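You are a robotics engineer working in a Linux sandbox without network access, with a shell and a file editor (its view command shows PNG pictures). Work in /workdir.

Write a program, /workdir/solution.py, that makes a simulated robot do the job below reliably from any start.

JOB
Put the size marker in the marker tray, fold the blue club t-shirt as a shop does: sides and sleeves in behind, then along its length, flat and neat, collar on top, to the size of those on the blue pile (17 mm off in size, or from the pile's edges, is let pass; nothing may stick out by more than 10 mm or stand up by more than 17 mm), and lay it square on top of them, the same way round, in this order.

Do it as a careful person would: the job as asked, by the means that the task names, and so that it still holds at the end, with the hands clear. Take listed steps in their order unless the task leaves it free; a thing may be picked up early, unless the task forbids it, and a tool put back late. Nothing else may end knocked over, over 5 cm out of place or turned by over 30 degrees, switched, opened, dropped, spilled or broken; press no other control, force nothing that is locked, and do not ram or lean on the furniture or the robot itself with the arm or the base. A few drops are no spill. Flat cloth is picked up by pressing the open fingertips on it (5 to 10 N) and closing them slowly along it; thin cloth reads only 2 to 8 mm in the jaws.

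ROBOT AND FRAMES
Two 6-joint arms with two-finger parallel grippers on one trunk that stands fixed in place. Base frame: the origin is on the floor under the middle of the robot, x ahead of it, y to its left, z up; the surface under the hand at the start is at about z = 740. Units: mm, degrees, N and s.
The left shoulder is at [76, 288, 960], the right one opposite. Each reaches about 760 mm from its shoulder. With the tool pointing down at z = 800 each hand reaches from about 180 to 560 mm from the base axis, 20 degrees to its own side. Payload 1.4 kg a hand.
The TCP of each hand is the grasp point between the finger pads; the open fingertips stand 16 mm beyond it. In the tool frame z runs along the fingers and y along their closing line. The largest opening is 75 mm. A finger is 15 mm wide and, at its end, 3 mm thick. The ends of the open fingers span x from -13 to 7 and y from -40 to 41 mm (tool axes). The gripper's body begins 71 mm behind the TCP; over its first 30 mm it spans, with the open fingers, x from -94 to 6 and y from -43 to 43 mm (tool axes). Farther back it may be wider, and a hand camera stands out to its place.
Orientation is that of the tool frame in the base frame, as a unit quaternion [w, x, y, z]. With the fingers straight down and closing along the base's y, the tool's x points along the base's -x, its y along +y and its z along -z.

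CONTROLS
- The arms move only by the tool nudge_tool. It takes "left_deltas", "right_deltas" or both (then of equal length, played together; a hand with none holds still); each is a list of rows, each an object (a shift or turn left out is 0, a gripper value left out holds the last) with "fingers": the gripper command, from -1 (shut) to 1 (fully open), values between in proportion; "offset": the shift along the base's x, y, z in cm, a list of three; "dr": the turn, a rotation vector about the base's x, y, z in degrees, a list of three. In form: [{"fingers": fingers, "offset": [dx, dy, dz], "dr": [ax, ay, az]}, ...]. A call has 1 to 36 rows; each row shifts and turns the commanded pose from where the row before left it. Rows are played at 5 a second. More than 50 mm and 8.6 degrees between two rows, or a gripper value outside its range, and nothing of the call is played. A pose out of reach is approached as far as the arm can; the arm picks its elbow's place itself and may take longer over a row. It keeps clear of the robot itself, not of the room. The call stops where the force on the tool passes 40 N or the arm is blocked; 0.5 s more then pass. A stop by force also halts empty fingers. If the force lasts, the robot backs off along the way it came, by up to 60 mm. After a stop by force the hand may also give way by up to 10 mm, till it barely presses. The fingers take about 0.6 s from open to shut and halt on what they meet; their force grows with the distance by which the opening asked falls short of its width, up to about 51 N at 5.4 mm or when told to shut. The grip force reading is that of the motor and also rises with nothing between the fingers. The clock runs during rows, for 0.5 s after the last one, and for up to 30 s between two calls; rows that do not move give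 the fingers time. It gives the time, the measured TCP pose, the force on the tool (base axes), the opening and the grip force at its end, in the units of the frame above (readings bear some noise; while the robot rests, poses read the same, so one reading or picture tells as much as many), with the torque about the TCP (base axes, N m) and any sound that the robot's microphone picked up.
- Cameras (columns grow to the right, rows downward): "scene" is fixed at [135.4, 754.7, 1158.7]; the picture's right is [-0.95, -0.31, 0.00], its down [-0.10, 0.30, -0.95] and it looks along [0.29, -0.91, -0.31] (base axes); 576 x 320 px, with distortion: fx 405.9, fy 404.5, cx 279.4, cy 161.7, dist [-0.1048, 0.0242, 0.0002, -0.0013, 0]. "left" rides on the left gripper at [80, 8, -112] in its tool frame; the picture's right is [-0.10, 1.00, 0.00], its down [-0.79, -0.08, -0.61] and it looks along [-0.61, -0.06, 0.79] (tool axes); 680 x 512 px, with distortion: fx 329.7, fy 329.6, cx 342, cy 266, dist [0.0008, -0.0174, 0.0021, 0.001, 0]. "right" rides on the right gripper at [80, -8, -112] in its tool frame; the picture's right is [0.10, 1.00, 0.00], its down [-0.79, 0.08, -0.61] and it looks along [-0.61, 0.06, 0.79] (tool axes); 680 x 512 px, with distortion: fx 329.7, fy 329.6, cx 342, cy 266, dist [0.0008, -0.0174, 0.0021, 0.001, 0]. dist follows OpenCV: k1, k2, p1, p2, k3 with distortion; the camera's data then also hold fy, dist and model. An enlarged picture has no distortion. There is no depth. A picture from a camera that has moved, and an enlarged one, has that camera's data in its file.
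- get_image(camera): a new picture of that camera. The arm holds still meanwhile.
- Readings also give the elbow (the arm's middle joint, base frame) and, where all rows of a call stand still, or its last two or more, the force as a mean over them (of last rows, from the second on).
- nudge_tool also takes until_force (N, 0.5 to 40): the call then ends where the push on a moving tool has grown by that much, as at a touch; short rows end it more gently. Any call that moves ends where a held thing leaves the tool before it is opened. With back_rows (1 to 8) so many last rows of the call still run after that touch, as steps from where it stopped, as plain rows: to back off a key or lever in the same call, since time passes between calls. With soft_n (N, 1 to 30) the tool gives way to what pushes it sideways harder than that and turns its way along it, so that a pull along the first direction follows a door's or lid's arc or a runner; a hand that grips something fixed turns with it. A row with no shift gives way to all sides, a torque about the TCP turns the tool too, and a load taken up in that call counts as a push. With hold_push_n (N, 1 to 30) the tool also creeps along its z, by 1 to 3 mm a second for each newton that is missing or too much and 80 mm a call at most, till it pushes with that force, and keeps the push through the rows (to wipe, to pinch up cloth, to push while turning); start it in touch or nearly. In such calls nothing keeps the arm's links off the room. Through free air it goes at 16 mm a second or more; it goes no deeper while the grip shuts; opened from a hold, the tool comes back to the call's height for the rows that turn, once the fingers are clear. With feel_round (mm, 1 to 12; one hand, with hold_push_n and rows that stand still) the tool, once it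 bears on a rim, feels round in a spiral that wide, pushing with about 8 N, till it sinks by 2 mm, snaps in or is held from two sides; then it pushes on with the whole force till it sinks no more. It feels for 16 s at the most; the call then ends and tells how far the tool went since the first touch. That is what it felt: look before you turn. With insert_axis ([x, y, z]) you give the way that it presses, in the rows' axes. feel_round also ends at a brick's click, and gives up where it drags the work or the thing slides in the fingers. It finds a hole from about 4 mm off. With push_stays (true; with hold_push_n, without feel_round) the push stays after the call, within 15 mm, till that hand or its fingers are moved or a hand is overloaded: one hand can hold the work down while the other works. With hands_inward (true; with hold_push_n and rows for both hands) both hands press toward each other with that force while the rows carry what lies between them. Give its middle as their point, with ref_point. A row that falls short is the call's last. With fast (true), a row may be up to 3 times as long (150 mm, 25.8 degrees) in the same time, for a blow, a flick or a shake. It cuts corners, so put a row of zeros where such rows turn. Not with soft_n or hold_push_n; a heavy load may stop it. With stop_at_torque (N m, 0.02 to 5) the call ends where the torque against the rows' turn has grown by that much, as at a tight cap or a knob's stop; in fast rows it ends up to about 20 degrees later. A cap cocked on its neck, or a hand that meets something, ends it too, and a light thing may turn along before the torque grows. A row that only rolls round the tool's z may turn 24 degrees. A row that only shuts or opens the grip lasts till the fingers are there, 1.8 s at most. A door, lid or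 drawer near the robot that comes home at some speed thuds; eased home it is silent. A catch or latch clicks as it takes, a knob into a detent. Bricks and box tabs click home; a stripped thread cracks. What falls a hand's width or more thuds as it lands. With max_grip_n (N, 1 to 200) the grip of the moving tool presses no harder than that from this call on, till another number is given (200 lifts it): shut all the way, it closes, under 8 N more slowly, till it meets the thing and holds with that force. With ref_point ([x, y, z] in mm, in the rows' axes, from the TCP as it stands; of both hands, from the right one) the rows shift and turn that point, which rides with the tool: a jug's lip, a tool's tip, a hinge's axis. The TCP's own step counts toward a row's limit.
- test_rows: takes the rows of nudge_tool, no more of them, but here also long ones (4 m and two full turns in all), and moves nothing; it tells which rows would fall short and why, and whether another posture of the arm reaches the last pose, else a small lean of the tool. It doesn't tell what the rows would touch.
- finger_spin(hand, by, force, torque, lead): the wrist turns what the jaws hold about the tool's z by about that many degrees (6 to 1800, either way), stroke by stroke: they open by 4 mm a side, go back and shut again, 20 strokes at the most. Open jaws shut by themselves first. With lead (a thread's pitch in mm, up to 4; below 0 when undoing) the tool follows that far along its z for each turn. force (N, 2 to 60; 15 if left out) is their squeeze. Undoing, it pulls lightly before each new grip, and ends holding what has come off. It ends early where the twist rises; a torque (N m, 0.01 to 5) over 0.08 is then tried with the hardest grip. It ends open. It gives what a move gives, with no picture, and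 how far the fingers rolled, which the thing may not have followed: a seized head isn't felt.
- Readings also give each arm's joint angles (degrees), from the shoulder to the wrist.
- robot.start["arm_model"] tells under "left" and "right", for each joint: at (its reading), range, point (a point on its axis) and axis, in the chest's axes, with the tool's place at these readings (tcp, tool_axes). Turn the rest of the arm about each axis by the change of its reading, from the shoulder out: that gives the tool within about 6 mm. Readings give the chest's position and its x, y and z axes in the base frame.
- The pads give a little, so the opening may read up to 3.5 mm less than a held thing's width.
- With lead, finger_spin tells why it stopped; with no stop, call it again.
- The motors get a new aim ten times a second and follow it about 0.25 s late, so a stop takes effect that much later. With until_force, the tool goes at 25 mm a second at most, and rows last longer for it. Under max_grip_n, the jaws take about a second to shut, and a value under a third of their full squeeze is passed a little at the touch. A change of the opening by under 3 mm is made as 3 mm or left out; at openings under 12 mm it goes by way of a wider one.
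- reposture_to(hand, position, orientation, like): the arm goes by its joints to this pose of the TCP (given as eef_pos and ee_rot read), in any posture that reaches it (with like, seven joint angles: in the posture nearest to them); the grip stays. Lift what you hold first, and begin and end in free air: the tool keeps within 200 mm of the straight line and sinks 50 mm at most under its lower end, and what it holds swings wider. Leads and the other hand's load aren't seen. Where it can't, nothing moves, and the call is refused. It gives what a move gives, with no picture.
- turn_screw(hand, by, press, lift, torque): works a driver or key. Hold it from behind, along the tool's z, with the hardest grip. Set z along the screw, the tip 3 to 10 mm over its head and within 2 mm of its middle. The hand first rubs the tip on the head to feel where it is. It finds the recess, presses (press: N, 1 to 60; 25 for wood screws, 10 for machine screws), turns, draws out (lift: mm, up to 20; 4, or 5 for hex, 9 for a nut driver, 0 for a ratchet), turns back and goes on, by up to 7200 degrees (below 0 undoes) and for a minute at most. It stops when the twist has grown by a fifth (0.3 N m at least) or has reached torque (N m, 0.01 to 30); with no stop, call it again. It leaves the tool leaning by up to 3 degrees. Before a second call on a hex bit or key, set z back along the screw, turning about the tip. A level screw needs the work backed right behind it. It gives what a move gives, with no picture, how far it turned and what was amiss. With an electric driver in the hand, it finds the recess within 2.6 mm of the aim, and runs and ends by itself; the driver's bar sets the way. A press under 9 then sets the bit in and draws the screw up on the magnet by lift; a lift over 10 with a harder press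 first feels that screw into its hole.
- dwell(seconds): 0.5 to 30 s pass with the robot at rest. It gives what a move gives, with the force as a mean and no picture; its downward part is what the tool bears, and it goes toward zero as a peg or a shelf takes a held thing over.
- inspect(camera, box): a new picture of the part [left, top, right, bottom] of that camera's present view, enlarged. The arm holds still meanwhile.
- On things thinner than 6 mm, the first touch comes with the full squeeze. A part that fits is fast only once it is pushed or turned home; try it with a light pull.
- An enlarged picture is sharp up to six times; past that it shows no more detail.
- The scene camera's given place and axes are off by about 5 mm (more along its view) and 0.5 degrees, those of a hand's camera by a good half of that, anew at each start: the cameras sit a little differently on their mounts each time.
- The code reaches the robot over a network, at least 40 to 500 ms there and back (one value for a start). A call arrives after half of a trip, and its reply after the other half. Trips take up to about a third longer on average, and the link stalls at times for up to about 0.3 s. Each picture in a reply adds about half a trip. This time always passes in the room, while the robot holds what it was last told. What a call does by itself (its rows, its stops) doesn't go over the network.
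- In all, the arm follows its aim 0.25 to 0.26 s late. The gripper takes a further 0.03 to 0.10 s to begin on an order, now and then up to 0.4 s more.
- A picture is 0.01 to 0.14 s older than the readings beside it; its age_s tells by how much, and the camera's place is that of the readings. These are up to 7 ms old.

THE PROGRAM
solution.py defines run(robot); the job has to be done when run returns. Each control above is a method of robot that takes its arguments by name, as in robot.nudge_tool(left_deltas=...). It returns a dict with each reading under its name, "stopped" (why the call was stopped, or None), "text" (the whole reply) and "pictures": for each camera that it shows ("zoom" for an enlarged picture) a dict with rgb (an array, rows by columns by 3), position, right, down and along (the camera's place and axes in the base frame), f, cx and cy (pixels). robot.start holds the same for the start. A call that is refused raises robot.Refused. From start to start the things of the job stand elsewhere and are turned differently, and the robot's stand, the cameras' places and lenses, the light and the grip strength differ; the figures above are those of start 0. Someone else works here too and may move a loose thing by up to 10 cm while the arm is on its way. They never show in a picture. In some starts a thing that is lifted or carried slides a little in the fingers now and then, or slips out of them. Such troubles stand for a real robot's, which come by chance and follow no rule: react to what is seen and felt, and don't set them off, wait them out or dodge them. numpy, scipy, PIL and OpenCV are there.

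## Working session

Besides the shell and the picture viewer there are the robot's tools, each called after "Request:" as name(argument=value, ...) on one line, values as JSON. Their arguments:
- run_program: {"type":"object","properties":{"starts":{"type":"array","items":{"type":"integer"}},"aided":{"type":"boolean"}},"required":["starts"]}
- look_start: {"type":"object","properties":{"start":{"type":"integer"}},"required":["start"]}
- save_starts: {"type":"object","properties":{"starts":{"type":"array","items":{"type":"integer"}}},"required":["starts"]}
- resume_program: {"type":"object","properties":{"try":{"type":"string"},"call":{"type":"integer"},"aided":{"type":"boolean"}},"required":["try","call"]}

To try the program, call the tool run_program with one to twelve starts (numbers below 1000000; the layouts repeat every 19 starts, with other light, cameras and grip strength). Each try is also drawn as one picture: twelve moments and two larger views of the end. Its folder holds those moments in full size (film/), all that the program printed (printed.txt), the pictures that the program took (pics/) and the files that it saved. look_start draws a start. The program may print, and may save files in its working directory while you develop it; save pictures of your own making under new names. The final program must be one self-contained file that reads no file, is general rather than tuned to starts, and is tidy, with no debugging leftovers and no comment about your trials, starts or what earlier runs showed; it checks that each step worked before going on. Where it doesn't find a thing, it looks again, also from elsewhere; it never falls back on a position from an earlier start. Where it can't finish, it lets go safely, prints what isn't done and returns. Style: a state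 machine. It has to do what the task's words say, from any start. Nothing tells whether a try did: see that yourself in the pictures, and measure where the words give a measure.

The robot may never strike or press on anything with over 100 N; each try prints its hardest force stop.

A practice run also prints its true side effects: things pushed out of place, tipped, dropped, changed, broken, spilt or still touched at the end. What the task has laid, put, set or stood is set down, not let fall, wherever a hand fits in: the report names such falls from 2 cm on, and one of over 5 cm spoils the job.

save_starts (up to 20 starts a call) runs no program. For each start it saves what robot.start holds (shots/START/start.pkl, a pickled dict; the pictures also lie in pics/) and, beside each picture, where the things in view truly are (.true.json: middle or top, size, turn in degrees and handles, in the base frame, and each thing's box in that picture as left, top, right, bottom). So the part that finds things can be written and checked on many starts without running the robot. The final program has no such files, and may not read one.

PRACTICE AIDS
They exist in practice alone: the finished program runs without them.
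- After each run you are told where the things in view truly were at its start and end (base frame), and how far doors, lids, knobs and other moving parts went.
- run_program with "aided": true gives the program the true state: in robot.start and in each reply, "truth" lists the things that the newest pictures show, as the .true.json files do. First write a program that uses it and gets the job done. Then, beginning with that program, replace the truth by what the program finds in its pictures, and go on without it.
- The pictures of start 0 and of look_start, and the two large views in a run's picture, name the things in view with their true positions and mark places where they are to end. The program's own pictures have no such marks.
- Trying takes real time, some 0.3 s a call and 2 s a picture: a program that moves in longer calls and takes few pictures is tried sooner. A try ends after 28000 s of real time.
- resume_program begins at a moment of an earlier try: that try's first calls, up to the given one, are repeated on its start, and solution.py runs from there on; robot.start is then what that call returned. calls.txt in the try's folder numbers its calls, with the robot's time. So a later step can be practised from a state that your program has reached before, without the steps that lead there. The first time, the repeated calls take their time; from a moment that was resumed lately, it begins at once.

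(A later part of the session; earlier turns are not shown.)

```bash
cd /workdir && wc -l m1_base.py m2_vision.py m3_rig.py m4_job.py && cat m1_base.py m3_rig.py
```

```text
  227 m1_base.py
  321 m2_vision.py
  271 m3_rig.py
  450 m4_job.py
 1269 total
"""Puts the size marker in its tray, folds the club t-shirt as a shop does and lays it on the pile.

The flat shirt first serves as a measure by which both arms and their cameras are calibrated. Each side of it is
then pinched up along its fold line and laid down again, so that side and sleeve come to lie behind. The strip is
pinched across its middle and lifted till it hangs doubled, and is laid on the pile with the collar on top.
"""
from collections import Counter, namedtuple
from functools import partial
from itertools import product

import cv2
import numpy as np
from scipy import optimize
from scipy.ndimage import map_coordinates
from scipy.spatial import cKDTree
from scipy.spatial.transform import Rotation

UP = np.array([0.0, 0.0, 1.0])
HANDS = ("left", "right")
SIDE = {"left": 1, "right": -1}
OPEN = 75.0

# Heights of the table, of flat cloth, of folded edges, of the pile and of the edges of a shirt laid on that.
TABLE_Z, CLOTH_Z, FOLDED_Z, PILE_Z, LAID_Z = 740.0, 743.0, 749.0, 802.0, 818.0
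PILE_HALF = np.array([114.5, 94.5])  # half its length and width

# Things as seen from above, in (away from the robot, to the left) from their middles.
Shape = namedtuple("Shape", "outline disc")  # disc: how far along the printed disc lies


def mirrored(*half):
    return np.array(half + tuple((along, -across) for along, across in half[-2:0:-1]), float)


FLAT = Shape(mirrored((-226, 0), (-226, 166.5), (38, 166.6), (22.6, 203.7), (113.4, 260.9), (124.5, 252.9),
                      (157.2, 197.3), (181, 153.1), (203.4, 96.9), (214.9, 68.2), (227.3, 54.2), (216.1, 36.1),
                      (210.9, 0)), 83.8)
FOLDED = Shape(mirrored((-112, 0), (-110, 62), (-101, 82), (-80, 86), (0, 89.5), (60, 91), (84, 89.5), (92, 80),
                        (100, 58), (108, 48), (99, 28), (95, 0)), -28.0)
LAID = FOLDED._replace(disc=-8.0)
LABEL = Shape(mirrored((-18, 0), (-18, 29), (18, 29), (18, 0)), None)
TRAY = Shape(mirrored((-46, 0), (-46, 60), (46, 60), (46, 0)), None)
CIRCLE = np.array([(np.cos(angle), np.sin(angle)) for angle in np.radians(np.arange(0, 360, 2))])
DISC_RADIUS, MARKER_HEIGHT, MARKER_WIDTH, TRAY_FLOOR_Z = 42.3, 20.0, 38.0, 744.0


class Trouble(Exception):
    """A step that could not be done."""


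# ---------------------------------------------------------------- geometry

Pose = namedtuple("Pose", "tip axes")  # the point between the fingertips, and the tool's axes as columns
TIP = np.array([-2.0, 0.0, 16.0])      # that point in the tool frame


def cross(a, b):
    return np.array([a[1] * b[2] - a[2] * b[1], a[2] * b[0] - a[0] * b[2], a[0] * b[1] - a[1] * b[0]])


def turn(degrees):
    return cv2.Rodrigues(np.radians(np.asarray(degrees, float)))[0]


def turn_between(first, second):
    return np.degrees(Rotation.from_matrix(second @ first.T).as_rotvec())


def toward(degrees):
    return np.array([np.cos(np.radians(degrees)), np.sin(np.radians(degrees)), 0.0])


def bearing(vector):
    return np.degrees(np.arctan2(vector[1], vector[0]))


def wrapped(degrees):
    return (degrees + 180) % 360 - 180


def tool_axes(facing, lean=0.0, heading=0.0):
    """Fingers down and closing across `facing`, then leant so that they point out toward `heading`."""
    return turn(lean * toward(heading - 90)) @ turn(facing * UP) @ np.diag([-1.0, 1.0, -1.0])


def lifted(pose, height):
    return Pose(pose.tip + height * UP, pose.axes)


def blend(first, second, share):
    return Pose(first.tip + share * (second.tip - first.tip),
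                turn(share * turn_between(first.axes, second.axes)) @ first.axes)


class Frame(namedtuple("Frame", "x y yaw")):
    """A place and a heading on the table."""

    def at(self, along, across, z=CLOTH_Z):
        return np.array([self.x, self.y, z]) + along * toward(self.yaw) + across * toward(self.yaw + 90)

    def moved(self, along, across=0.0, yaw=0.0):
        return Frame(*self.at(along, across)[:2], self.yaw + yaw)

    def local(self, points):
        return (np.asarray(points)[..., :2] - [self.x, self.y]) @ turn(self.yaw * UP)[:2, :2]

    def world(self, points):
        return np.asarray(points) @ turn(self.yaw * UP)[:2, :2].T + [self.x, self.y]


# ---------------------------------------------------------------- the arms

class Arm:
    """Kinematics of one arm, with a model of how its true pose differs from its readings."""

    UPPER, FORE, WRIST, HAND, OFFSET, ELBOW_BEND = 264.0, 252.24, 74.0, 166.3, 44.0, 13.76
    LIMITS = np.array([(-110, 110), (-42, 118), (5, 146), (-88, 88), (2, 178), (-118, 118)])
    SAG, PLAY = np.array([0.04, -0.02, 0.37, 0.65]), np.array([0.0, 0.0, 0.12, 0.15])
    PIVOT = np.array([400.0, 0.0, 800.0])
    # Errors: six joint zeros, shift and turn of the mount, shift and turn of the hand camera.
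    USUAL = np.array([0, 0, 0, 0, 0, 0, 4, 0, 4, 0, -1.1, 0, 0, 0, 0, 0, 0, 0.0])
    SPREAD = np.array([0.4, 0.7, 1, 4, 2.5, 3, 12, 5, 5, 0.35, 0.5, 0.35, 2.8, 2, 4, 0.3, 0.3, 0.2])
    # Balls that cover the gripper and its camera: x, y, z in the tool frame, radius.
    BALLS = np.array([(80, 0, -112, 23), (40, 0, -125, 12), (-8, 28, -82, 20), (-8, -28, -82, 20),
                      (-80, 28, -86, 18), (-80, -28, -86, 18), (-44, 28, -86, 18), (-44, -28, -86, 18),
                      (-80, 0, -86, 18), (-45, 0, -50, 22), (-18, 0, -25, 18), (-3, 0, 6, 10)], float)

    def __init__(self, base):
        self.base = np.array(base, float)
        self.errors = self.USUAL.copy()

    def chain(self, joints):
        """Shoulder, elbow, both wrist points, the arm plane's normal, the wrist's yaw axis and the tool's pose."""
        swing, shoulder, elbow, pitch, yaw, roll = np.radians(joints)
        out = np.array([np.cos(swing), np.sin(swing), 0.0])
        normal = cross(UP, out)
        upper, fore, link = (np.sin(a) * out + np.cos(a) * UP for a in (
            shoulder, shoulder + np.pi - elbow - np.radians(self.ELBOW_BEND), shoulder + np.pi - elbow + pitch))
        points = self.base + np.cumsum([20 * out, self.UPPER * upper, self.FORE * fore, self.WRIST * link], axis=0)
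        pivot = cross(normal, link)
        z = np.sin(yaw) * link - np.cos(yaw) * normal
        x = np.cos(roll) * pivot + np.sin(roll) * cross(z, pivot)
        axes = np.array([x, cross(z, x), z]).T
        return points, normal, pivot, Pose(points[3] + self.HAND * z + self.OFFSET * x + axes @ TIP, axes)

    def joints(self, pose):
        """Joint angles for a pose as read, and the degrees to spare at each."""
        x, _, z = pose.axes.T
        wrist = pose.tip - pose.axes @ TIP - self.HAND * z - self.OFFSET * x - self.base
        swing = np.arctan2(wrist[1], wrist[0])
        out = np.array([np.cos(swing), np.sin(swing), 0.0])
        normal = cross(UP, out)
        dip = np.arctan2(-z[2], z @ out)
        link = np.cos(dip) * out - np.sin(dip) * UP
        radius, height = (wrist - self.WRIST * link) @ out - 20, wrist[2] - self.WRIST * link[2]
        wanted = np.hypot(radius, height)
        span = np.clip(wanted, 30, self.UPPER + self.FORE - 0.01)
        elbow = np.degrees(np.arccos((self.UPPER ** 2 + self.FORE ** 2 - span ** 2) / (2 * self.UPPER * self.FORE)))
        shoulder = np.degrees(np.arctan2(radius, height)
                              - np.arccos((self.UPPER ** 2 + span ** 2 - self.FORE ** 2) / (2 * self.UPPER * span)))
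        elbow -= self.ELBOW_BEND
        pivot = cross(normal, link)
        joints = np.array([np.degrees(swing), shoulder, elbow, np.degrees(dip) - shoulder + elbow - 90,
                           90 + np.degrees(np.arcsin(np.clip(z @ normal, -1, 1))),
                           np.degrees(np.arctan2(cross(pivot, x) @ z, pivot @ x))])
        return joints, self.spare(joints) - np.array([0, 0, abs(wanted - span), 0, 0, 0])

    def spare(self, joints):
        return np.minimum(joints - self.LIMITS[:, 0], self.LIMITS[:, 1] - joints)

    def droop(self, joints):
        """Degrees by which the joints give under the arm's own weight."""
        points, normal, pivot, pose = self.chain(joints)
        centres = np.vstack([(points[:3] + points[1:]) / 2, points[3] + 50 * pose.axes[:, 2]])
        weights = np.array([1.4, 1.0, 0.47, 1.2]) * 9.81e-3
        torques = np.array([cross(weights[i:] @ (centres[i:] - points[i]), -UP) @ axis
                            for i, axis in enumerate((normal, -normal, normal, -pivot))])
        return np.r_[0, self.SAG * torques + self.PLAY * np.tanh(torques / 0.1), 0]

    def placed(self, bent_joints, errors):
        pose, mount = self.chain(bent_joints + errors[:6])[3], turn(errors[9:12])
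        return Pose(mount @ (pose.tip - self.PIVOT) + self.PIVOT + errors[6:9], mount @ pose.axes)

    def true_pose(self, reading):
        joints = self.joints(reading)[0]
        return self.placed(joints + self.droop(joints), self.errors)

    def solve(self, pose):
        """Joint readings at which the tool truly has this pose, and the degrees to spare at each."""
        back = turn(-self.errors[9:12])
        joints, spare = self.joints(Pose(back @ (pose.tip - self.PIVOT - self.errors[6:9]) + self.PIVOT,
                                         back @ pose.axes))
        joints = joints - self.errors[:6] - self.droop(joints)
        return joints, np.minimum(spare, self.spare(joints))

    def reading_for(self, pose):
        return self.chain(self.solve(pose)[0])[3]

    def wound_up(self, pose):
        """The pose with each wrist joint a little farther on."""
        joints = self.solve(pose)[0] + [0, 0, 0, 6, 6, 6]
        return self.placed(joints + self.droop(joints), self.errors)

    def balls(self, pose):
        """Balls (x, y, z, radius) that cover the whole arm."""
        joints = self.joints(pose)[0]
        (shoulder, elbow, knuckle, wrist), _, pivot, _ = self.chain(joints)
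        slope = np.radians(joints[1] - joints[2] + 90)
        crank = elbow + 60 * (np.sin(slope) * toward(joints[0]) + np.cos(slope) * UP)
        links = [(shoulder, elbow, 42, 7), (elbow, crank, 72, 2), (crank, knuckle, 38, 7), (knuckle, wrist, 48, 2),
                 (wrist + 45 * pivot, wrist + 70 * pivot, 42, 2), (wrist, wrist + 70 * pose.axes[:, 2], 34, 3)]
        hand = np.c_[pose.tip + (self.BALLS[:, :3] - TIP) @ pose.axes.T, self.BALLS[:, 3]]
        return np.vstack([np.c_[np.linspace(a, b, n), np.full(n, radius)] for a, b, radius, n in links] + [hand])

    def reaching(self, tip, facing, least=0.0, heading=None, spare=6.0):
        """The most upright pose with the fingertips at `tip` that the arm can take."""
        heading = bearing(tip - self.base) if heading is None else heading
        poses = (Pose(np.array(tip, float), tool_axes(facing, lean, heading)) for lean in np.arange(least, 91, 2.0))
        best = (-np.inf, None)
        for pose in poses:
            margin = self.solve(pose)[1].min()
            if margin >= spare:
                return pose
            best = max(best, (margin, pose), key=lambda item: item[0])
        return best[1]



# ---------------------------------------------------------------- the robot

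STILL = {"offset": [0, 0, 0]}
CAMERA = np.array([80.0, 0.0, -112.0]) - TIP  # a hand's camera from its fingertips, in tool axes
STAND = np.array([170.0, 440.0, 850.0])       # front, side and top of the shelf that carries the arms
FREE_Z = 880.0                                # from here up the fingertips clear all that is on the table


def fingers(opening):
    return {"fingers": float(np.clip(2 * opening / OPEN - 1, -1, 1))}


def raised(poses, height):
    return {hand: lifted(pose, height) for hand, pose in poses.items()}


def gap_between(first, second):
    distances = np.linalg.norm(first[:, None, :3] - second[None, :, :3], axis=2)
    return (distances - first[:, None, 3] - second[None, :, 3]).min()


def gap_to_corner(outside, radii):
    return (np.linalg.norm(np.maximum(outside, 0), axis=1) + np.minimum(outside.max(axis=1), 0) - radii).min()


class Rig:
    """Moves the hands to true poses and takes pictures with true camera poses. A stop maps hands to poses."""

    def __init__(self, robot):
        self.robot, self.state = robot, robot.start
        self.arms = {hand: Arm((60, 300 * SIDE[hand], 960)) for hand in HANDS}
        self.table = Table(STAND[0], np.inf, -STAND[1], STAND[1])
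        self.trail = []  # the stops through which what the hands hold has come

    # Readings

    def reading(self, hand):
        w, x, y, z = self.state[hand + "_ee_rot"]
        axes = Rotation.from_quat([x, y, z, w]).as_matrix()
        return Pose(np.array(self.state[hand + "_eef_pos"], float) + axes @ TIP, axes)

    def pose(self, hand):
        return self.arms[hand].true_pose(self.reading(hand))

    def poses(self, hands=HANDS):
        return {hand: self.pose(hand) for hand in hands}

    def lag(self, stop):
        return max(np.linalg.norm(pose.tip - self.pose(hand).tip) for hand, pose in stop.items())

    def opening(self, hand):
        return self.state[hand + "_gripper_width"]

    # Keeping clear

    def faults(self, stop, spare=6.0):
        """By how much a stop crowds the joints' limits, the stand, the wall, the rack and the other arm."""
        balls = {hand: self.arms[hand].balls(pose) for hand, pose in stop.items()}
        faults = [(13 - gap_between(*balls.values())) / 3] if len(stop) == 2 else []
        for hand, pose in stop.items():
            x, y, z, radius = balls[hand].T
            faults += [*(spare - self.arms[hand].solve(pose)[1]),
                       (20 - gap_to_corner((np.c_[x, np.abs(y), z] - STAND)[7:], radius[7:])) / 3,
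                       (self.table.right + 11 - (y - radius).min()) / 3,
                       (10 - gap_to_corner(np.c_[self.table.near + 145 - x, self.table.left - y], radius)) / 3]
        return np.maximum(faults, 0)

    def eased(self, stop, give=(12, 12, 12), yaw=0.0, fixed=None, after=None):
        """The stop with the hands turned as little as it takes, and as little from the stop that it comes after.

        `give` is their freedom to turn about the axes of a frame with that yaw.
        """
        scale = turn(yaw * UP) * give

        def turned(change):
            return {hand: Pose(pose.tip, turn(scale @ part) @ pose.axes)
                    for (hand, pose), part in zip(stop.items(), change.reshape(-1, 3))}

        def residuals(change):
            faults = self.faults({**(fixed or {}), **turned(change)})
            return np.r_[change, (change - start) * (after is not None), 2 * faults]

        start = np.concatenate([np.linalg.solve(scale, turn_between(stop[hand].axes, (after or stop)[hand].axes))
                                for hand in stop])
        if not residuals(start).any():
            return stop
        return turned(optimize.least_squares(residuals, start, max_nfev=30, xtol=1e-3, ftol=1e-3).x)

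    # Moving

    def play(self, rows, **options):
        """Plays rows for one or both hands; tells whether they all ran."""
        for first in range(0, len(next(iter(rows.values()))), 36):
            self.state = self.robot.nudge_tool(
                **{hand + "_deltas": rows[hand][first:first + 36] for hand in rows}, **options)
            if self.state["stopped"]:
                return False
        return True

    def rows_through(self, stops, step):
        rows = {hand: [] for hand in stops[0]}
        at, read = self.poses(rows), {hand: self.reading(hand) for hand in rows}
        for stop in stops:
            count = int(max(max(np.linalg.norm(stop[hand].tip - at[hand].tip) / step,
                                np.linalg.norm(turn_between(at[hand].axes, stop[hand].axes)) / 7) for hand in rows)) + 1
            for hand in rows:
                for share in np.arange(1, count + 1) / count:
                    then = self.arms[hand].reading_for(blend(at[hand], stop[hand], share))
                    shift = (then.tip - then.axes @ TIP) - (read[hand].tip - read[hand].axes @ TIP)
                    twist = turn_between(read[hand].axes, then.axes)
                    cut = min(1.0, 49 / (np.linalg.norm(shift) + 1e-9), 8.5 / (np.linalg.norm(twist) + 1e-9))
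                    rows[hand].append({"offset": list(cut * shift / 10), "dr": list(cut * twist)})
                    read[hand] = blend(read[hand], then, cut)
            at = stop
        return rows

    def move(self, stops, step=35.0, opening=None):
        rows = self.rows_through(stops, step)
        if opening is not None:
            for hand in rows:
                rows[hand][0].update(fingers(opening))
        if not self.play(rows):
            raise Trouble("a move was stopped: " + self.state["stopped"])

    def way_to(self, stop):
        """Stops through free air to a stop: up first, then across, with the hands turned clear on the way."""
        at, idle = self.poses(stop), self.poses([hand for hand in HANDS if hand not in stop])
        longest = max(np.linalg.norm(stop[hand].tip - at[hand].tip) for hand in stop)
        if longest < 60:
            return [stop]
        first, last = ({hand: lifted(pose, max(0, FREE_Z - pose.tip[2])) for hand, pose in end.items()}
                       for end in (at, stop))
        between = [{hand: blend(first[hand], last[hand], share) for hand in stop}
                   for share in np.linspace(0, 1, int(longest / 110) + 2)]
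        return [self.eased(each, fixed=idle) for each in between] + [stop]

    def travel(self, stop, opening=OPEN):
        self.move(self.way_to(stop), opening=opening)

    def park(self, *hands):
        self.travel(self.eased({hand: self.arms[hand].reaching(
            np.array([185, min(300 * SIDE[hand], self.table.left - 100), 930]), 0) for hand in hands}))

    def lower(self, stop, short=3.0):
        """Comes down on a stop from above; the last, slow part makes up for how the arms trailed."""
        self.move([self.eased(raised(stop, 24))])
        if self.lag(raised(stop, 24)) > 25:
            raise Trouble("a hand didn't get where it should")
        self.move([raised(stop, short)], step=12)

    def set_fingers(self, hands, opening, **options):
        self.play({hand: [fingers(opening)] * 2 for hand in hands}, **options)

    def press(self, rows, push):
        """Builds up a push on the table and keeps it through the rows."""
        return self.play({hand: [STILL] * 7 + rows[hand] for hand in rows}, hold_push_n=push, insert_axis=[0, 0, -1])

    def drag(self, stops, push, step, within=np.inf):
        """Draws along what the open fingers press on, and makes up for their lag till it is within so much."""
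        for _ in range(4):
            rows = self.rows_through(stops, step)
            if not self.press({hand: rows[hand] + [STILL] for hand in rows}, push):
                raise Trouble("sliding was stopped: " + self.state["stopped"])
            stops = [{hand: lifted(pose, self.pose(hand).tip[2] - pose.tip[2]) for hand, pose in stops[-1].items()}]
            if self.lag(stops[0]) < within:
                break
        self.move([raised(self.poses(rows), 45)], step=25)

    def pinch(self, hands, opening, push, step=6):
        openings = np.linspace(opening, 0, round(opening / step) + 1)[1:]
        if not self.press({hand: [fingers(each) for each in openings] for hand in hands}, push):
            self.set_fingers(hands, 0)

    def carry(self, stops, step, least):
        """Moves what the hands hold through the stops; it is lost when a grip reads less than `least`."""
        hands, jolts = list(stops[0]), 0
        self.trail = self.trail or [self.poses(hands)]
        for _ in range(6):
            done = self.play(self.rows_through(stops, step)) and self.lag(stops[-1]) < 30
            passed = len(stops) if done else 1 + int(np.argmin([self.lag(stop) for stop in stops]))
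            self.trail += stops[:passed]
            if max(self.opening(hand) for hand in hands) < least:
                self.trail = []
            if min(self.opening(hand) for hand in hands) < least:
                raise Trouble("what the fingers held has slipped out")
            if done:
                return
            reason = self.state["stopped"] or "out of reach"
            jolts += "force" in reason or "blocked" in reason
            if jolts > 1:
                break
            stops = stops[passed:] or stops[-1:]
        raise Trouble("carrying was stopped: " + reason)

    def set_down(self, stop):
        """Lowers what a hand holds to a stop, or till it stands if that is sooner."""
        self.play(self.rows_through([stop], 4), until_force=8)

    def release(self, hands, opening):
        self.trail = []
        self.set_fingers(hands, opening, max_grip_n=200)

    def let_go(self):
        """Takes what the hands hold back the way it came, opens them and lifts them clear."""
        if self.trail:
            self.play(self.rows_through(self.trail[::-1], 18))
        self.release(HANDS, 60)
        for hand, (tip, axes) in self.poses().items():
            if tip[2] < FREE_Z - 5:
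                self.play(self.rows_through([{hand: Pose(np.array([max(tip[0], 310), tip[1], FREE_Z]), axes)}], 20))

    # Looking

    def look(self, hand):
        picture = self.robot.get_image(camera=hand)["pictures"][hand]
        reading, arm = self.reading(hand), self.arms[hand]
        hulls = gripper_hulls(self.opening(hand))
        view = View(picture, [reading.tip + (hull - TIP) @ reading.axes.T for hull in hulls])
        joints = arm.joints(reading)[0]
        view.hand, view.joints = hand, joints + arm.droop(joints)
        view.mount = reading.axes.T @ (view.centre - reading.tip), reading.axes.T @ view.axes
        view.centre, view.axes = self.camera(view, arm.errors)
        return view

    def look_from(self, stop, opening=OPEN):
        """Pictures from a stop, which the wrists always reach from the same side because of their play."""
        self.move(self.way_to({hand: self.arms[hand].wound_up(pose) for hand, pose in stop.items()}) + [stop],
                  opening=opening)
        self.state = self.robot.dwell(seconds=1.0)
        return [self.look(hand) for hand in stop]

    def viewpoint(self, hand, target, height, off=14.0, facing=None):
        """A pose from which the hand's camera looks down on a target that lies `off` degrees ahead of the fingers."""
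        def pose_for(spin, lean, drop):
            way = (bearing(target - self.arms[hand].base) if facing is None else facing) + spin
            axes = tool_axes(way, lean, way)
            up = height - drop + (axes @ CAMERA)[2] - target[2]
            return Pose(target + up * (UP - np.tan(np.radians(off + lean)) * toward(way)) - axes @ CAMERA, axes)

        best = (np.inf, None)
        for choice in sorted(product((0, 25, -25, 50, -50), range(-24, 41, 8), (0, 40)),
                             key=lambda c: abs(c[0]) / 12 + abs(c[1]) / 8 + c[2] / 20):
            pose = pose_for(*choice)
            best = min(best, (self.faults({hand: pose}, spare=12).sum(), pose), key=lambda item: item[0])
            if best[0] == 0:
                break
        return best[1]

    def camera(self, view, errors):
        pose = self.arms[view.hand].placed(view.joints, errors)
        return pose.tip + pose.axes @ (view.mount[0] + errors[12:15]), pose.axes @ turn(errors[15:18]) @ view.mount[1]

    def calibrate(self, sightings, frame):
        """Fits both arms' errors and the flat shirt's place to (view, fix) pairs; gives the place and the misfits."""
        usual, spread = np.tile(Arm.USUAL, 2), np.tile(Arm.SPREAD, 2)

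        def residuals(x):
            place, errors = Frame(*x[:3]), dict(zip(HANDS, x[3:].reshape(2, -1)))
            back, groups = turn(-place.yaw * UP), []
            for view, fix in sightings:
                centre, axes = self.camera(view, errors[view.hand])
                twist = np.degrees(cv2.Rodrigues(fix.axes @ (back @ axes).T)[0].ravel())
                groups.append(fix.weights @ np.r_[fix.centre - np.r_[place.local(centre), centre[2]], 5 * twist])
            return np.array(groups), (x[3:] - usual) / spread

        x, misfits = least_squares(residuals, np.r_[frame, self.arms["left"].errors, self.arms["right"].errors])
        for hand, errors in zip(HANDS, x[3:].reshape(2, -1)):
            self.arms[hand].errors = errors
        return Frame(*x[:3]), misfits
```

```bash
cd /workdir && cat m4_job.py
```

```text
# ---------------------------------------------------------------- the job

# Looks at the flat shirt for the left hand, mirrored for the right one:
# mm short of its middle, mm aside, height, degrees of spin, least lean and sideways tilt.
SURVEY = [(100, 60, 1000, 0, 6, 25), (0, 75, 880, 80, 0, 0), (150, -60, 875, 20, 16, 25), (100, 0, 875, -60, 0, 25),
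          (150, 75, 875, -60, 16, -25), (0, 0, 930, 0, 0, -25)]

# Folding the sides: the first fold's distance from the middle, that between both folds, the degrees by which they
# close in toward the collar, where the sleeves spread them again, and where along a fold the hands pinch.
FIRST_FOLD, BETWEEN_FOLDS, TAPER = 91.0, 164.0, 1.4
SIDE_PINCHES = {"left": 186.0, "right": -214.0}

# Folding along the length: where along the strip the hands pinch, how far in from its edges, and how far from its
# middle line they usually are and have to be at least.
HALFWAY, INSETS = -21.0, {"left": 21.0, "right": 26.0}
USUAL_ACROSS, LEAST_ACROSS = 60.0, 58.0
# Degrees by which the hands lean outward as they pinch, roll farther outward to keep the side folds shut while the
# strip hangs, and pitch toward the robot to lay the fold level.
LEANS, ROLL, PITCH = {"left": 43.0, "right": 5.0}, 32.0, 25.0
HOLD_GIVE = (4, 30, 6)  # degrees that the hands may roll, pitch and yaw out of each other's and the wall's way
# The way that draws the hanging hem over the pile's far edge and lays the strip down toward its near edge:
# mm along the pile, height, and the shares of roll and pitch.
LAYING = [(138, 1025, 1, 0), (138, 975, 1, 0), (72, 970, 1, 0), (8, 937, 0.7, 0.2), (-53, 880, 0.2, 0.7),
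          (-84, 840, 0, 1), (-95, 822, 0, 1)]
LEAVING = [(-15, 30), (-12, 60), (-5, 93)]  # the way off the fold from there: mm along the pile and up

# Grip readings: nothing held, both layers of the shirt, and the shirt with a folded side.
EMPTY, TWO_LAYERS, FOUR_LAYERS = 1.3, 2.5, 4.7

Marker = namedtuple("Marker", "x y yaw base_z")


def distance(first, second):
    return np.hypot(first[0] - second[0], first[1] - second[1])


class Job:
    """The state machine: each state does a step, checks it and returns the next state."""

    def __init__(self, robot):
        self.robot, self.rig = robot, Rig(robot)
        self.views = []  # pictures that show the table
        self.shirt = self.pile = self.pile_home = self.tray = None
        self.to_do = ["put the size marker in its tray", "fold the shirt", "lay it on the pile"]
        self.visits = Counter()

    def run(self):
        after_trouble = {self.fold_side: self.check_sides, self.turn_strip: self.check_sides,
                         self.return_pile: self.check_pile}
        state = self.survey
        while state is not None:
            self.visits[state] += 1
            if self.visits[state] > 5:
                print("Giving up at the step", state.__name__)
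                tidy = self.pile_home is not None and not self.visits[self.check_pile]
                state = self.check_pile if tidy else None
                continue
            try:
                state = state()
            except (Trouble, self.robot.Refused) as trouble:
                print(f"{state.__name__}: {trouble}")
                self.rig.let_go()
                state = after_trouble.get(state, state)
        if self.pile_home is not None and distance(self.pile, self.pile_home) > 45:
            self.to_do.append("push the pile back to its place")
        print("Not done: " + "; ".join(self.to_do) if self.to_do else "Done.")

    # Finding things

    def survey(self):
        """Looks at the flat shirt from many sides, which calibrates the arms and shows the table."""
        rig = self.rig
        if self.visits[self.survey] > 1:
            rig.travel(self.overview((450, 150 * (self.visits[self.survey] - 3))))
        views = [rig.look(hand) for hand in HANDS]
        frame, score = match_shirt(views + [View(self.robot.get_image(camera="scene")["pictures"]["scene"])])
        if score < 0.4:
            raise Trouble("the shirt isn't in sight")
        rig.table = rig.table._replace(left=frame.y + 300)
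        rough, sightings = [(view, fix) for view in views if (fix := sight(view, frame))], []
        self.views = []
        for hand, other in (HANDS, HANDS[::-1]):
            rig.park(other)
            for look in SURVEY:
                if rough + sightings:
                    frame, _ = rig.calibrate(rough + sightings, frame)
                self.views += rig.look_from({hand: self.survey_pose(hand, frame.at(0, 0), *look)})
                if fix := sight(self.views[-1], frame):
                    sightings.append((self.views[-1], fix))
        if min(sum(view.hand == hand for view, _ in sightings) for hand in HANDS) < 3:
            raise Trouble("too few pictures show the shirt lying flat")
        frame, misfits = rig.calibrate(sightings, frame)
        if np.median(misfits) > 4:
            raise Trouble("the pictures of the shirt don't agree")
        for view in self.views:
            view.centre, view.axes = rig.camera(view, rig.arms[view.hand].errors)
        self.shirt, rig.table = Shirt(frame, []), find_table(self.views, frame)
        return self.find_pile_and_tray

    def survey_pose(self, hand, middle, short, aside, height, spin, lean, tilt):
        arm, side = self.rig.arms[hand], SIDE[hand]
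        way = bearing(middle - arm.base)
        radius = np.clip(distance(middle, arm.base) - short, 330, 440)
        tip = arm.base * [1, 1, 0] + radius * toward(way) + side * aside * toward(way + 90) + height * UP
        return Pose(tip, turn(side * tilt * toward(way)) @ arm.reaching(tip, way + side * spin, lean, spare=14).axes)

    def look_down(self, spot, z, height):
        return self.rig.look_from({"right": self.rig.viewpoint("right", np.array([spot[0], spot[1], z]), height)})[0]

    def seek(self, name, finder, spots, z, height):
        """Looks at one spot after the other, and again at what is found till it lies still in mid-picture."""
        for spot in spots:
            for _ in range(3):
                view = self.look_down(spot, z, height)
                place = finder(view, spot)
                if place is None:
                    break
                if distance(place, spot) < 40:
                    return place, view
                spot = place
        raise Trouble(f"the {name} isn't in sight")

    def spots_round(self, place):
        """A place, and then others all over the table's right half."""
        table = self.rig.table
        return [place] + [(table.near + ahead, table.right + aside) for aside in (190, 380) for ahead in (170, 380)]

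    def measure_pile(self, guess):
        self.pile, view = self.seek("pile", find_pile, self.spots_round(guess), PILE_Z, 1020)
        return view

    def find_pile_and_tray(self):
        rig = self.rig
        rig.park("left")
        self.views.append(self.measure_pile((rig.table.near + 170, rig.table.right + 190)))
        rig.table = find_table(self.views, self.shirt.frame)
        self.tray, _ = self.seek("tray", find_tray, self.spots_round(self.pile.at(220, 0)), TRAY_FLOOR_Z, 930)
        return self.move_marker

    def overview(self, middle):
        """The stop from which each hand sees its half of the shirt."""
        targets = {hand: np.array([middle[0], middle[1] + 70 * side, CLOTH_Z]) for hand, side in SIDE.items()}
        return {hand: self.rig.viewpoint(hand, targets[hand], 1020, 19, -22 * side) for hand, side in SIDE.items()}

    def measure_shirt(self, guess):
        """Fits the shirt and its folds to what both hands see from above."""
        edges = [shirt_edges(view, guess) for view in self.rig.look_from(self.overview(guess.frame))]
        joint, _ = fit_edges(tuple(np.vstack(parts) for parts in zip(*edges)), FLAT, guess, fold_doubt=(3, 10))
        fits, misses = zip(*(fit_edges(each, FLAT, joint) for each in edges))
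        misses = np.concatenate(misses)
        if (misses < 4).sum() < 0.4 * (misses < 25).sum() + 100:
            raise Trouble("the shirt doesn't lie as it should")
        self.shirt = Shirt(Frame(*np.mean([fit.frame for fit in fits], 0)), np.mean([fit.folds for fit in fits], 0))

    # The marker

    def find_marker(self, view, around):
        """The marker with the height of what it lies on: the pile, the tray or the table."""
        for base_z in (PILE_Z, TRAY_FLOOR_Z):
            place = find_marker(view, around, base_z)
            if place is not None and (np.abs(self.pile.local(place.at(0, 0))) < (125, 105)).all() == (base_z == PILE_Z):
                return Marker(*place, base_z)
        return None

    def move_marker(self):
        rig = self.rig
        marker, _ = self.seek("size marker", self.find_marker, self.spots_round(self.pile.at(-30, 0)), PILE_Z, 950)
        view = rig.look_from(rig.eased(raised(self.marker_grasp(marker), 55)), 64)[0]
        seen = find_marker(view, marker, marker.base_z, reach=14)
        if seen is None or abs(wrapped(2 * (seen.yaw - marker.yaw))) > 36:
            raise Trouble("the size marker is no longer where it was")
        grasp = self.marker_grasp(marker._replace(x=seen.x, y=seen.y))
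        rig.lower(grasp, 0)
        rig.set_fingers(["right"], 0, max_grip_n=25)
        if abs(rig.opening("right") - MARKER_WIDTH) > 5:
            raise Trouble("the size marker isn't between the fingers")
        lean = np.degrees(np.arcsin(-grasp["right"].axes[2, 0]))
        rig.carry(self.low_way(grasp, self.tray_pose(lean)), 25, MARKER_WIDTH - 10)
        seen = find_tray(rig.look("right"), self.tray)
        if seen and distance(seen, self.tray) > 15:
            self.tray = seen
        rig.carry([rig.eased(raised(self.tray_pose(lean), 22))], 20, MARKER_WIDTH - 10)
        rig.set_down(rig.eased(self.tray_pose(lean)))
        rig.release(["right"], 56)
        rig.move([rig.eased(raised(self.tray_pose(lean), 80))], step=20)
        return self.check_marker

    def marker_grasp(self, marker):
        tip = np.array([marker.x, marker.y, marker.base_z + 7])
        grasps = [{"right": Pose(tip, tool_axes(facing, 26, facing))} for facing in (marker.yaw - 90, marker.yaw + 90)]
        return self.rig.eased(min(grasps, key=lambda grasp: self.rig.faults(grasp).sum()))

    def low_way(self, first, last):
        """Stops so low that the marker can't fall far, yet clears pile and tray if it slides to the fingertips."""
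        stops = [first]
        for share in np.linspace(0, 1, 13):
            tip = blend(first["right"], last["right"], share).tip
            beyond = (np.abs(self.pile.local(tip)) - (112, 98)).max()
            tip[2] = PILE_Z + np.interp(beyond, (0, 38, 62), (33, 29, -10))
            axes = blend(first["right"], last["right"], min(1, 1.6 * share)).axes
            stops.append(self.rig.eased({"right": Pose(tip, axes)}))
        return stops[1:]

    def tray_pose(self, lean):
        facing = (self.tray.yaw + 90) % 180 - 90
        tip = self.tray.at(0, 0, TRAY_FLOOR_Z + 8) + 3 * toward(facing)
        return {"right": Pose(tip, tool_axes(facing, lean, facing))}

    def check_marker(self):
        self.tray, view = self.seek("tray", find_tray, self.spots_round(self.tray), TRAY_FLOOR_Z, 930)
        marker = find_marker(view, self.tray, TRAY_FLOOR_Z)
        if marker is None or (np.abs(self.tray.local(marker.at(0, 0))) > (10, 32)).any():
            return self.move_marker
        self.to_do.pop(0)
        return self.turn_shirt

    # Sliding and pinching cloth

    def slide(self, frames, spots, z, stretch):
        """Presses both hands on the shirt at their spots (along, across, facing) and slides it through the frames."""
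        rig = self.rig
        apart = np.subtract(spots["left"], spots["right"])[:2]
        apart = apart / np.linalg.norm(apart) * stretch / 2

        def pose(hand, frame, share):
            tip, facing = frame.at(*(spots[hand][:2] + SIDE[hand] * share * apart), z), frame.yaw + spots[hand][2]
            backward = abs(wrapped(facing - bearing(tip - rig.arms[hand].base))) > 90
            return rig.arms[hand].reaching(tip, facing, heading=facing + 180 * backward, spare=10)

        way = [frames[0]] + [Frame(*frame) for ends in zip(frames, frames[1:]) for frame in np.linspace(*ends, 5)[1:]]
        stops = [rig.eased({hand: pose(hand, frame, index / (len(way) - 1)) for hand in HANDS})
                 for index, frame in enumerate(way)]
        rig.travel(rig.eased(raised(stops[0], 70)), 40)
        rig.lower(stops[0], 1)
        rig.drag(stops[1:], 4, 12)

    def corrected(self, stop, views):
        """The stop with each hand shifted by how the cloth near it lies in its own picture."""
        result = {}
        for view in views:
            pose = stop[view.hand]
            points, normals = shirt_edges(view, self.shirt)
            near = np.linalg.norm(points - pose.tip[:2], axis=1) < 130
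            shift = np.zeros(3)
            if near.sum() > 50:
                seen, _ = fit_edges((points[near], normals[near]), FLAT, self.shirt, (10, 10, 0.3), (0.01, 0.01))
                shift[:2] = seen.frame.world(self.shirt.frame.local(pose.tip)) - pose.tip[:2]
            result[view.hand] = Pose(pose.tip + shift * (np.linalg.norm(shift) < 20), pose.axes)
        return result

    def pinch_up(self, stop, opening, push, enough, short=3, outward=0):
        """Pinches the cloth with both hands, and harder with a hand that has got too few layers."""
        rig, hands = self.rig, HANDS
        for extra in (0, 2, 4):
            rig.lower({hand: stop[hand] for hand in hands}, short)
            rig.pinch(hands, opening, push + extra)
            hands = [hand for hand in HANDS if rig.opening(hand) < enough]
            if not hands or extra == 4:
                break
            rig.press({hand: [fingers(opening)] * 2 for hand in hands}, push)
            rig.move([raised({hand: stop[hand] for hand in hands}, 60)], step=20)
            stop = {hand: Pose(pose.tip + SIDE[hand] * outward, pose.axes) for hand, pose in stop.items()}
        if min(rig.opening(hand) for hand in HANDS) < EMPTY:
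            raise Trouble("the fingers got no cloth")
        return rig.pose("left").tip, rig.pose("right").tip

    # Folding the sides

    def turn_shirt(self):
        """Slides the shirt round till it lies across the table, where both hands can fold its sides."""
        table = self.rig.table
        clear_y = max(self.pile.y + 390, self.tray.y + 355, 40)
        goal = Frame(max(450, table.near + 275), min(clear_y, table.left - 310), 90)
        self.rig.park("right")
        self.measure_shirt(self.shirt)
        if abs(wrapped(self.shirt.frame.yaw - 87)) < 10 and distance(self.shirt.frame, goal) < 50:
            return self.fold_side
        self.slide([self.shirt.frame, goal], {"left": (150, 100, -40), "right": (-170, -110, -20)}, CLOTH_Z, 8)
        self.shirt = Shirt(goal._replace(yaw=85), [])
        return self.turn_shirt

    def along_fold(self, line, span, z):
        """Both hands on a line, closing across it and leant as far as it takes to reach."""
        def pose(hand):
            tip, facing = line.at(SIDE[hand] * span / 2, 0, z), line.yaw - 90 - 90 * SIDE[hand]
            poses = [Pose(tip, tool_axes(facing, lean, line.yaw - 90)) for lean in range(0, 60, 3)]
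            return next((pose for pose in poses if self.rig.arms[hand].solve(pose)[1].min() > 6), poses[-1])

        return {hand: pose(hand) for hand in HANDS}

    def fold_side(self):
        """Lifts the shirt by a fold line till side and sleeve hang, and lays it down again over them."""
        rig, (frame, folds) = self.rig, self.shirt
        if len(folds) == 0:
            side, width, height = 1, FIRST_FOLD, 185
            short = frame.at(0, width)[0] - max(295, rig.table.near + 70)
        else:
            side, width, height, short = -1, np.clip(BETWEEN_FOLDS - folds[0][1], 72, 78), 168, 0
        line = frame.moved(np.mean(list(SIDE_PINCHES.values())), side * width, -side * TAPER)
        stop = self.along_fold(line, SIDE_PINCHES["left"] - SIDE_PINCHES["right"], CLOTH_Z)
        rig.travel(rig.eased(raised(stop, 70)), 36)
        left, right = self.pinch_up(self.corrected(stop, [rig.look(hand) for hand in HANDS]), 36, 7, TWO_LAYERS)
        line, span = Frame(*(left + right)[:2] / 2, bearing(left - right)), np.linalg.norm(left - right)

        def at(inward, up, pull):
            return self.along_fold(line.moved(0, -side * inward), span + pull, CLOTH_Z + up)

        rig.carry([at(10, 25, 8), at(70, 85, 8), at(height - 5, height, 8)], 22, EMPTY)
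        rig.carry([at(height - 35, height - 20, 8), at(70 - 0.5 * short, 85, 8), at(20 - 0.8 * short, 30, 4),
                   at(8 - short, 10, 0)], 18, EMPTY)
        rig.release(HANDS, 22)
        self.shirt = Shirt(frame.moved(0, side * (short + 10)), list(folds) + [(side * (90 - TAPER), width)])
        rig.move([at(-3 - short, 30, 0), at(-8 - short, 80, 0)], step=15)
        return self.check_sides

    def check_sides(self):
        self.measure_shirt(self.shirt)
        return self.fold_side if len(self.shirt.folds) < 2 else self.turn_strip

    def turn_strip(self):
        """Slides the strip round till it points the same way as the pile."""
        frame, table = self.shirt.frame, self.rig.table
        goal = Frame(max(470, table.near + 255), min(20, table.left - 330), 2)
        self.slide([frame, Frame((frame.x + goal.x) / 2 + 20, frame.y - 10, frame.yaw / 3), goal],
                   {"left": (130, 35, -40), "right": (-110, -35, -20)}, 746, 5)
        self.shirt = Shirt(goal._replace(yaw=6), self.shirt.folds)
        return self.make_room

    # Folding along the length, onto the pile

    def holding(self, frame, across, z, share=0.0, pitch=0.0):
        """Both hands on the strip's fold, which runs across a frame."""
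        return {hand: Pose(frame.at(0, side * across, z), turn(pitch * PITCH * toward(frame.yaw - 90))
                           @ tool_axes(frame.yaw - 90 * side, LEANS[hand] + share * ROLL, frame.yaw - 90 * side))
                for hand, side in SIDE.items()}

    def holding_through(self, places, across):
        """Close stops through places (frame, height, shares of roll and pitch), at which the hands hold the fold."""
        places = np.array([(*frame, *rest) for frame, *rest in places])
        stop, stops = self.rig.poses(), []
        for first, second in zip(places, places[1:]):
            for place in np.linspace(first, second, int(np.linalg.norm(second - first) / 40) + 2)[1:]:
                wanted = self.holding(Frame(*place[:3]), across, *place[3:])
                stop = self.rig.eased(wanted, HOLD_GIVE, place[2], after=stop)
                stops.append(stop)
        return stops

    def crowding(self, pile):
        """How far the hands have to turn from how they should hold the shirt over a pile; up to 1 does no harm."""
        worst = 0
        for (along, *rest), most in ((LAYING[0], (6, 28, 12)), (LAYING[2], (6, 28, 12)), (LAYING[-1], (4, 90, 20))):
            wanted = self.holding(pile.moved(along), USUAL_ACROSS + 3, *rest)
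            eased = self.rig.eased(wanted, HOLD_GIVE, pile.yaw)
            turns = np.array([turn_between(wanted[hand].axes, eased[hand].axes) for hand in HANDS])
            worst = max(worst, (np.abs(turns @ turn(pile.yaw * UP)) / most).max(), self.rig.faults(eased).max() / 1.5)
        return worst

    def make_room(self):
        """Draws the pile aside where the wall or the left arm's reach leave the hands no room."""
        rig = self.rig
        rig.park("left")
        self.measure_pile(self.pile)
        self.pile_home = self.pile_home or self.pile
        pile = self.pile
        x = pile.x + max(0, STAND[0] + 40 - min(pile.at(LAYING[-1][0], side * USUAL_ACROSS)[0] for side in (1, -1)))
        y = min(pile.y + np.arange(0, 260, 10), key=lambda y: max(1, self.crowding(Frame(x, y, pile.yaw))) + y / 400)
        shift = np.array([x - pile.x, y - pile.y, 0])
        if np.linalg.norm(shift) < 11:
            return self.lay_on_pile

        def on_pile(shift):
            return {"right": rig.arms["right"].reaching(pile.at(0, 0, PILE_Z + 3) + shift, 0, heading=0)}

        rig.travel(raised(on_pile(0), 70), 60)
        rig.lower(on_pile(0), 1)
        rig.drag([on_pile(shift)], 17, 8, within=7)
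        self.pile = Frame(x, y, pile.yaw)
        return self.make_room

    def lay_on_pile(self):
        """Lifts the strip by its middle till it hangs doubled, and lays it on the pile with the collar on top."""
        rig, pile = self.rig, self.pile
        self.measure_shirt(self.shirt)
        line, half_width = between_folds(self.shirt, HALFWAY)
        if abs(line.yaw) > 25:
            return self.turn_strip
        stop = self.holding(line.moved(0, (INSETS["right"] - INSETS["left"]) / 2),
                            max(half_width - sum(INSETS.values()) / 2, LEAST_ACROSS), 750)
        rig.travel(rig.eased(raised(stop, 70)), 64)
        left, right = self.pinch_up(stop, 64, 9, FOUR_LAYERS, -7, 3 * toward(line.yaw + 90))
        aside = line.local((left + right) / 2)[1] + 5
        line, pile = Frame(*(left + right)[:2] / 2, line.yaw), pile.moved(0, aside)
        across = np.linalg.norm(left - right) / 2 + 6
        lifting = [(line, 745, 0, 0), (line, 772, 0, 0), (line.moved(10), 880, 0.8, 0),
                   (line.moved(10), *LAYING[0][1:])]
        laying = [(pile.moved(along), *rest) for along, *rest in LAYING]
        for places, step in ((lifting, 26), ([lifting[-1], laying[0]], 26), (laying[:-2], 18), (laying[-3:], 14)):
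            rig.carry(self.holding_through(places, across), step, EMPTY)
        rig.release(HANDS, 26)
        return self.withdraw

    def withdraw(self):
        """Lifts the opened fingers off the fold."""
        rig, yaw = self.rig, self.pile.yaw
        if min(pose.tip[2] for pose in rig.poses().values()) > FREE_Z - 5:
            return self.check_laid
        stops = [{hand: Pose(Frame(*tip[:2], yaw).at(along, 3 * SIDE[hand], tip[2] + up), axes)
                  for hand, (tip, axes) in rig.poses().items()} for along, up in LEAVING]
        rig.move([rig.eased(stop, HOLD_GIVE, yaw) for stop in stops], step=18)
        return self.withdraw

    def check_laid(self):
        """Looks whether the shirt lies on the pile with its print up and within the pile's edges."""
        self.rig.park("left")
        view = self.look_down(self.pile.at(-45, 0), LAID_Z, 1060)
        if find_laid(view, self.pile, self.pile.yaw) is None:
            print("The shirt doesn't lie neatly on the pile.")
        elif overhang(view, self.pile) > 17:
            print(f"The shirt reaches {overhang(view, self.pile):.0f} mm over the pile's edge.")
        else:
            self.to_do.clear()
        return self.return_pile

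    def return_pile(self):
        """Pushes the pile back to where it was, with the flat of the open fingers."""
        rig, pile, home = self.rig, self.pile, self.pile_home._replace(x=self.pile.x)
        if pile.y - home.y < 18:
            rig.park("right")
            return None

        def beside(frame, gap, z):
            return {"right": Pose(frame.at(0, PILE_HALF[1] + gap, z), tool_axes(frame.yaw + 93))}

        rig.travel(beside(pile, 35, FREE_Z))
        rig.move([beside(pile, 35, 775)])
        rig.move([beside(pile, 35, 750)], step=12)
        rig.move([beside(pile, 8, 750), beside(home, -4, 750)], step=6)
        rig.move([beside(home, 30, 755), rig.eased(beside(home, 30, FREE_Z))], step=20)
        self.pile = home
        return self.check_pile

    def check_pile(self):
        finder = partial(find_laid, yaw=self.pile.yaw)
        self.pile, _ = self.seek("pile", finder, self.spots_round(self.pile), LAID_Z, 1050)
        return self.return_pile


def run(robot):
    Job(robot).run()
```

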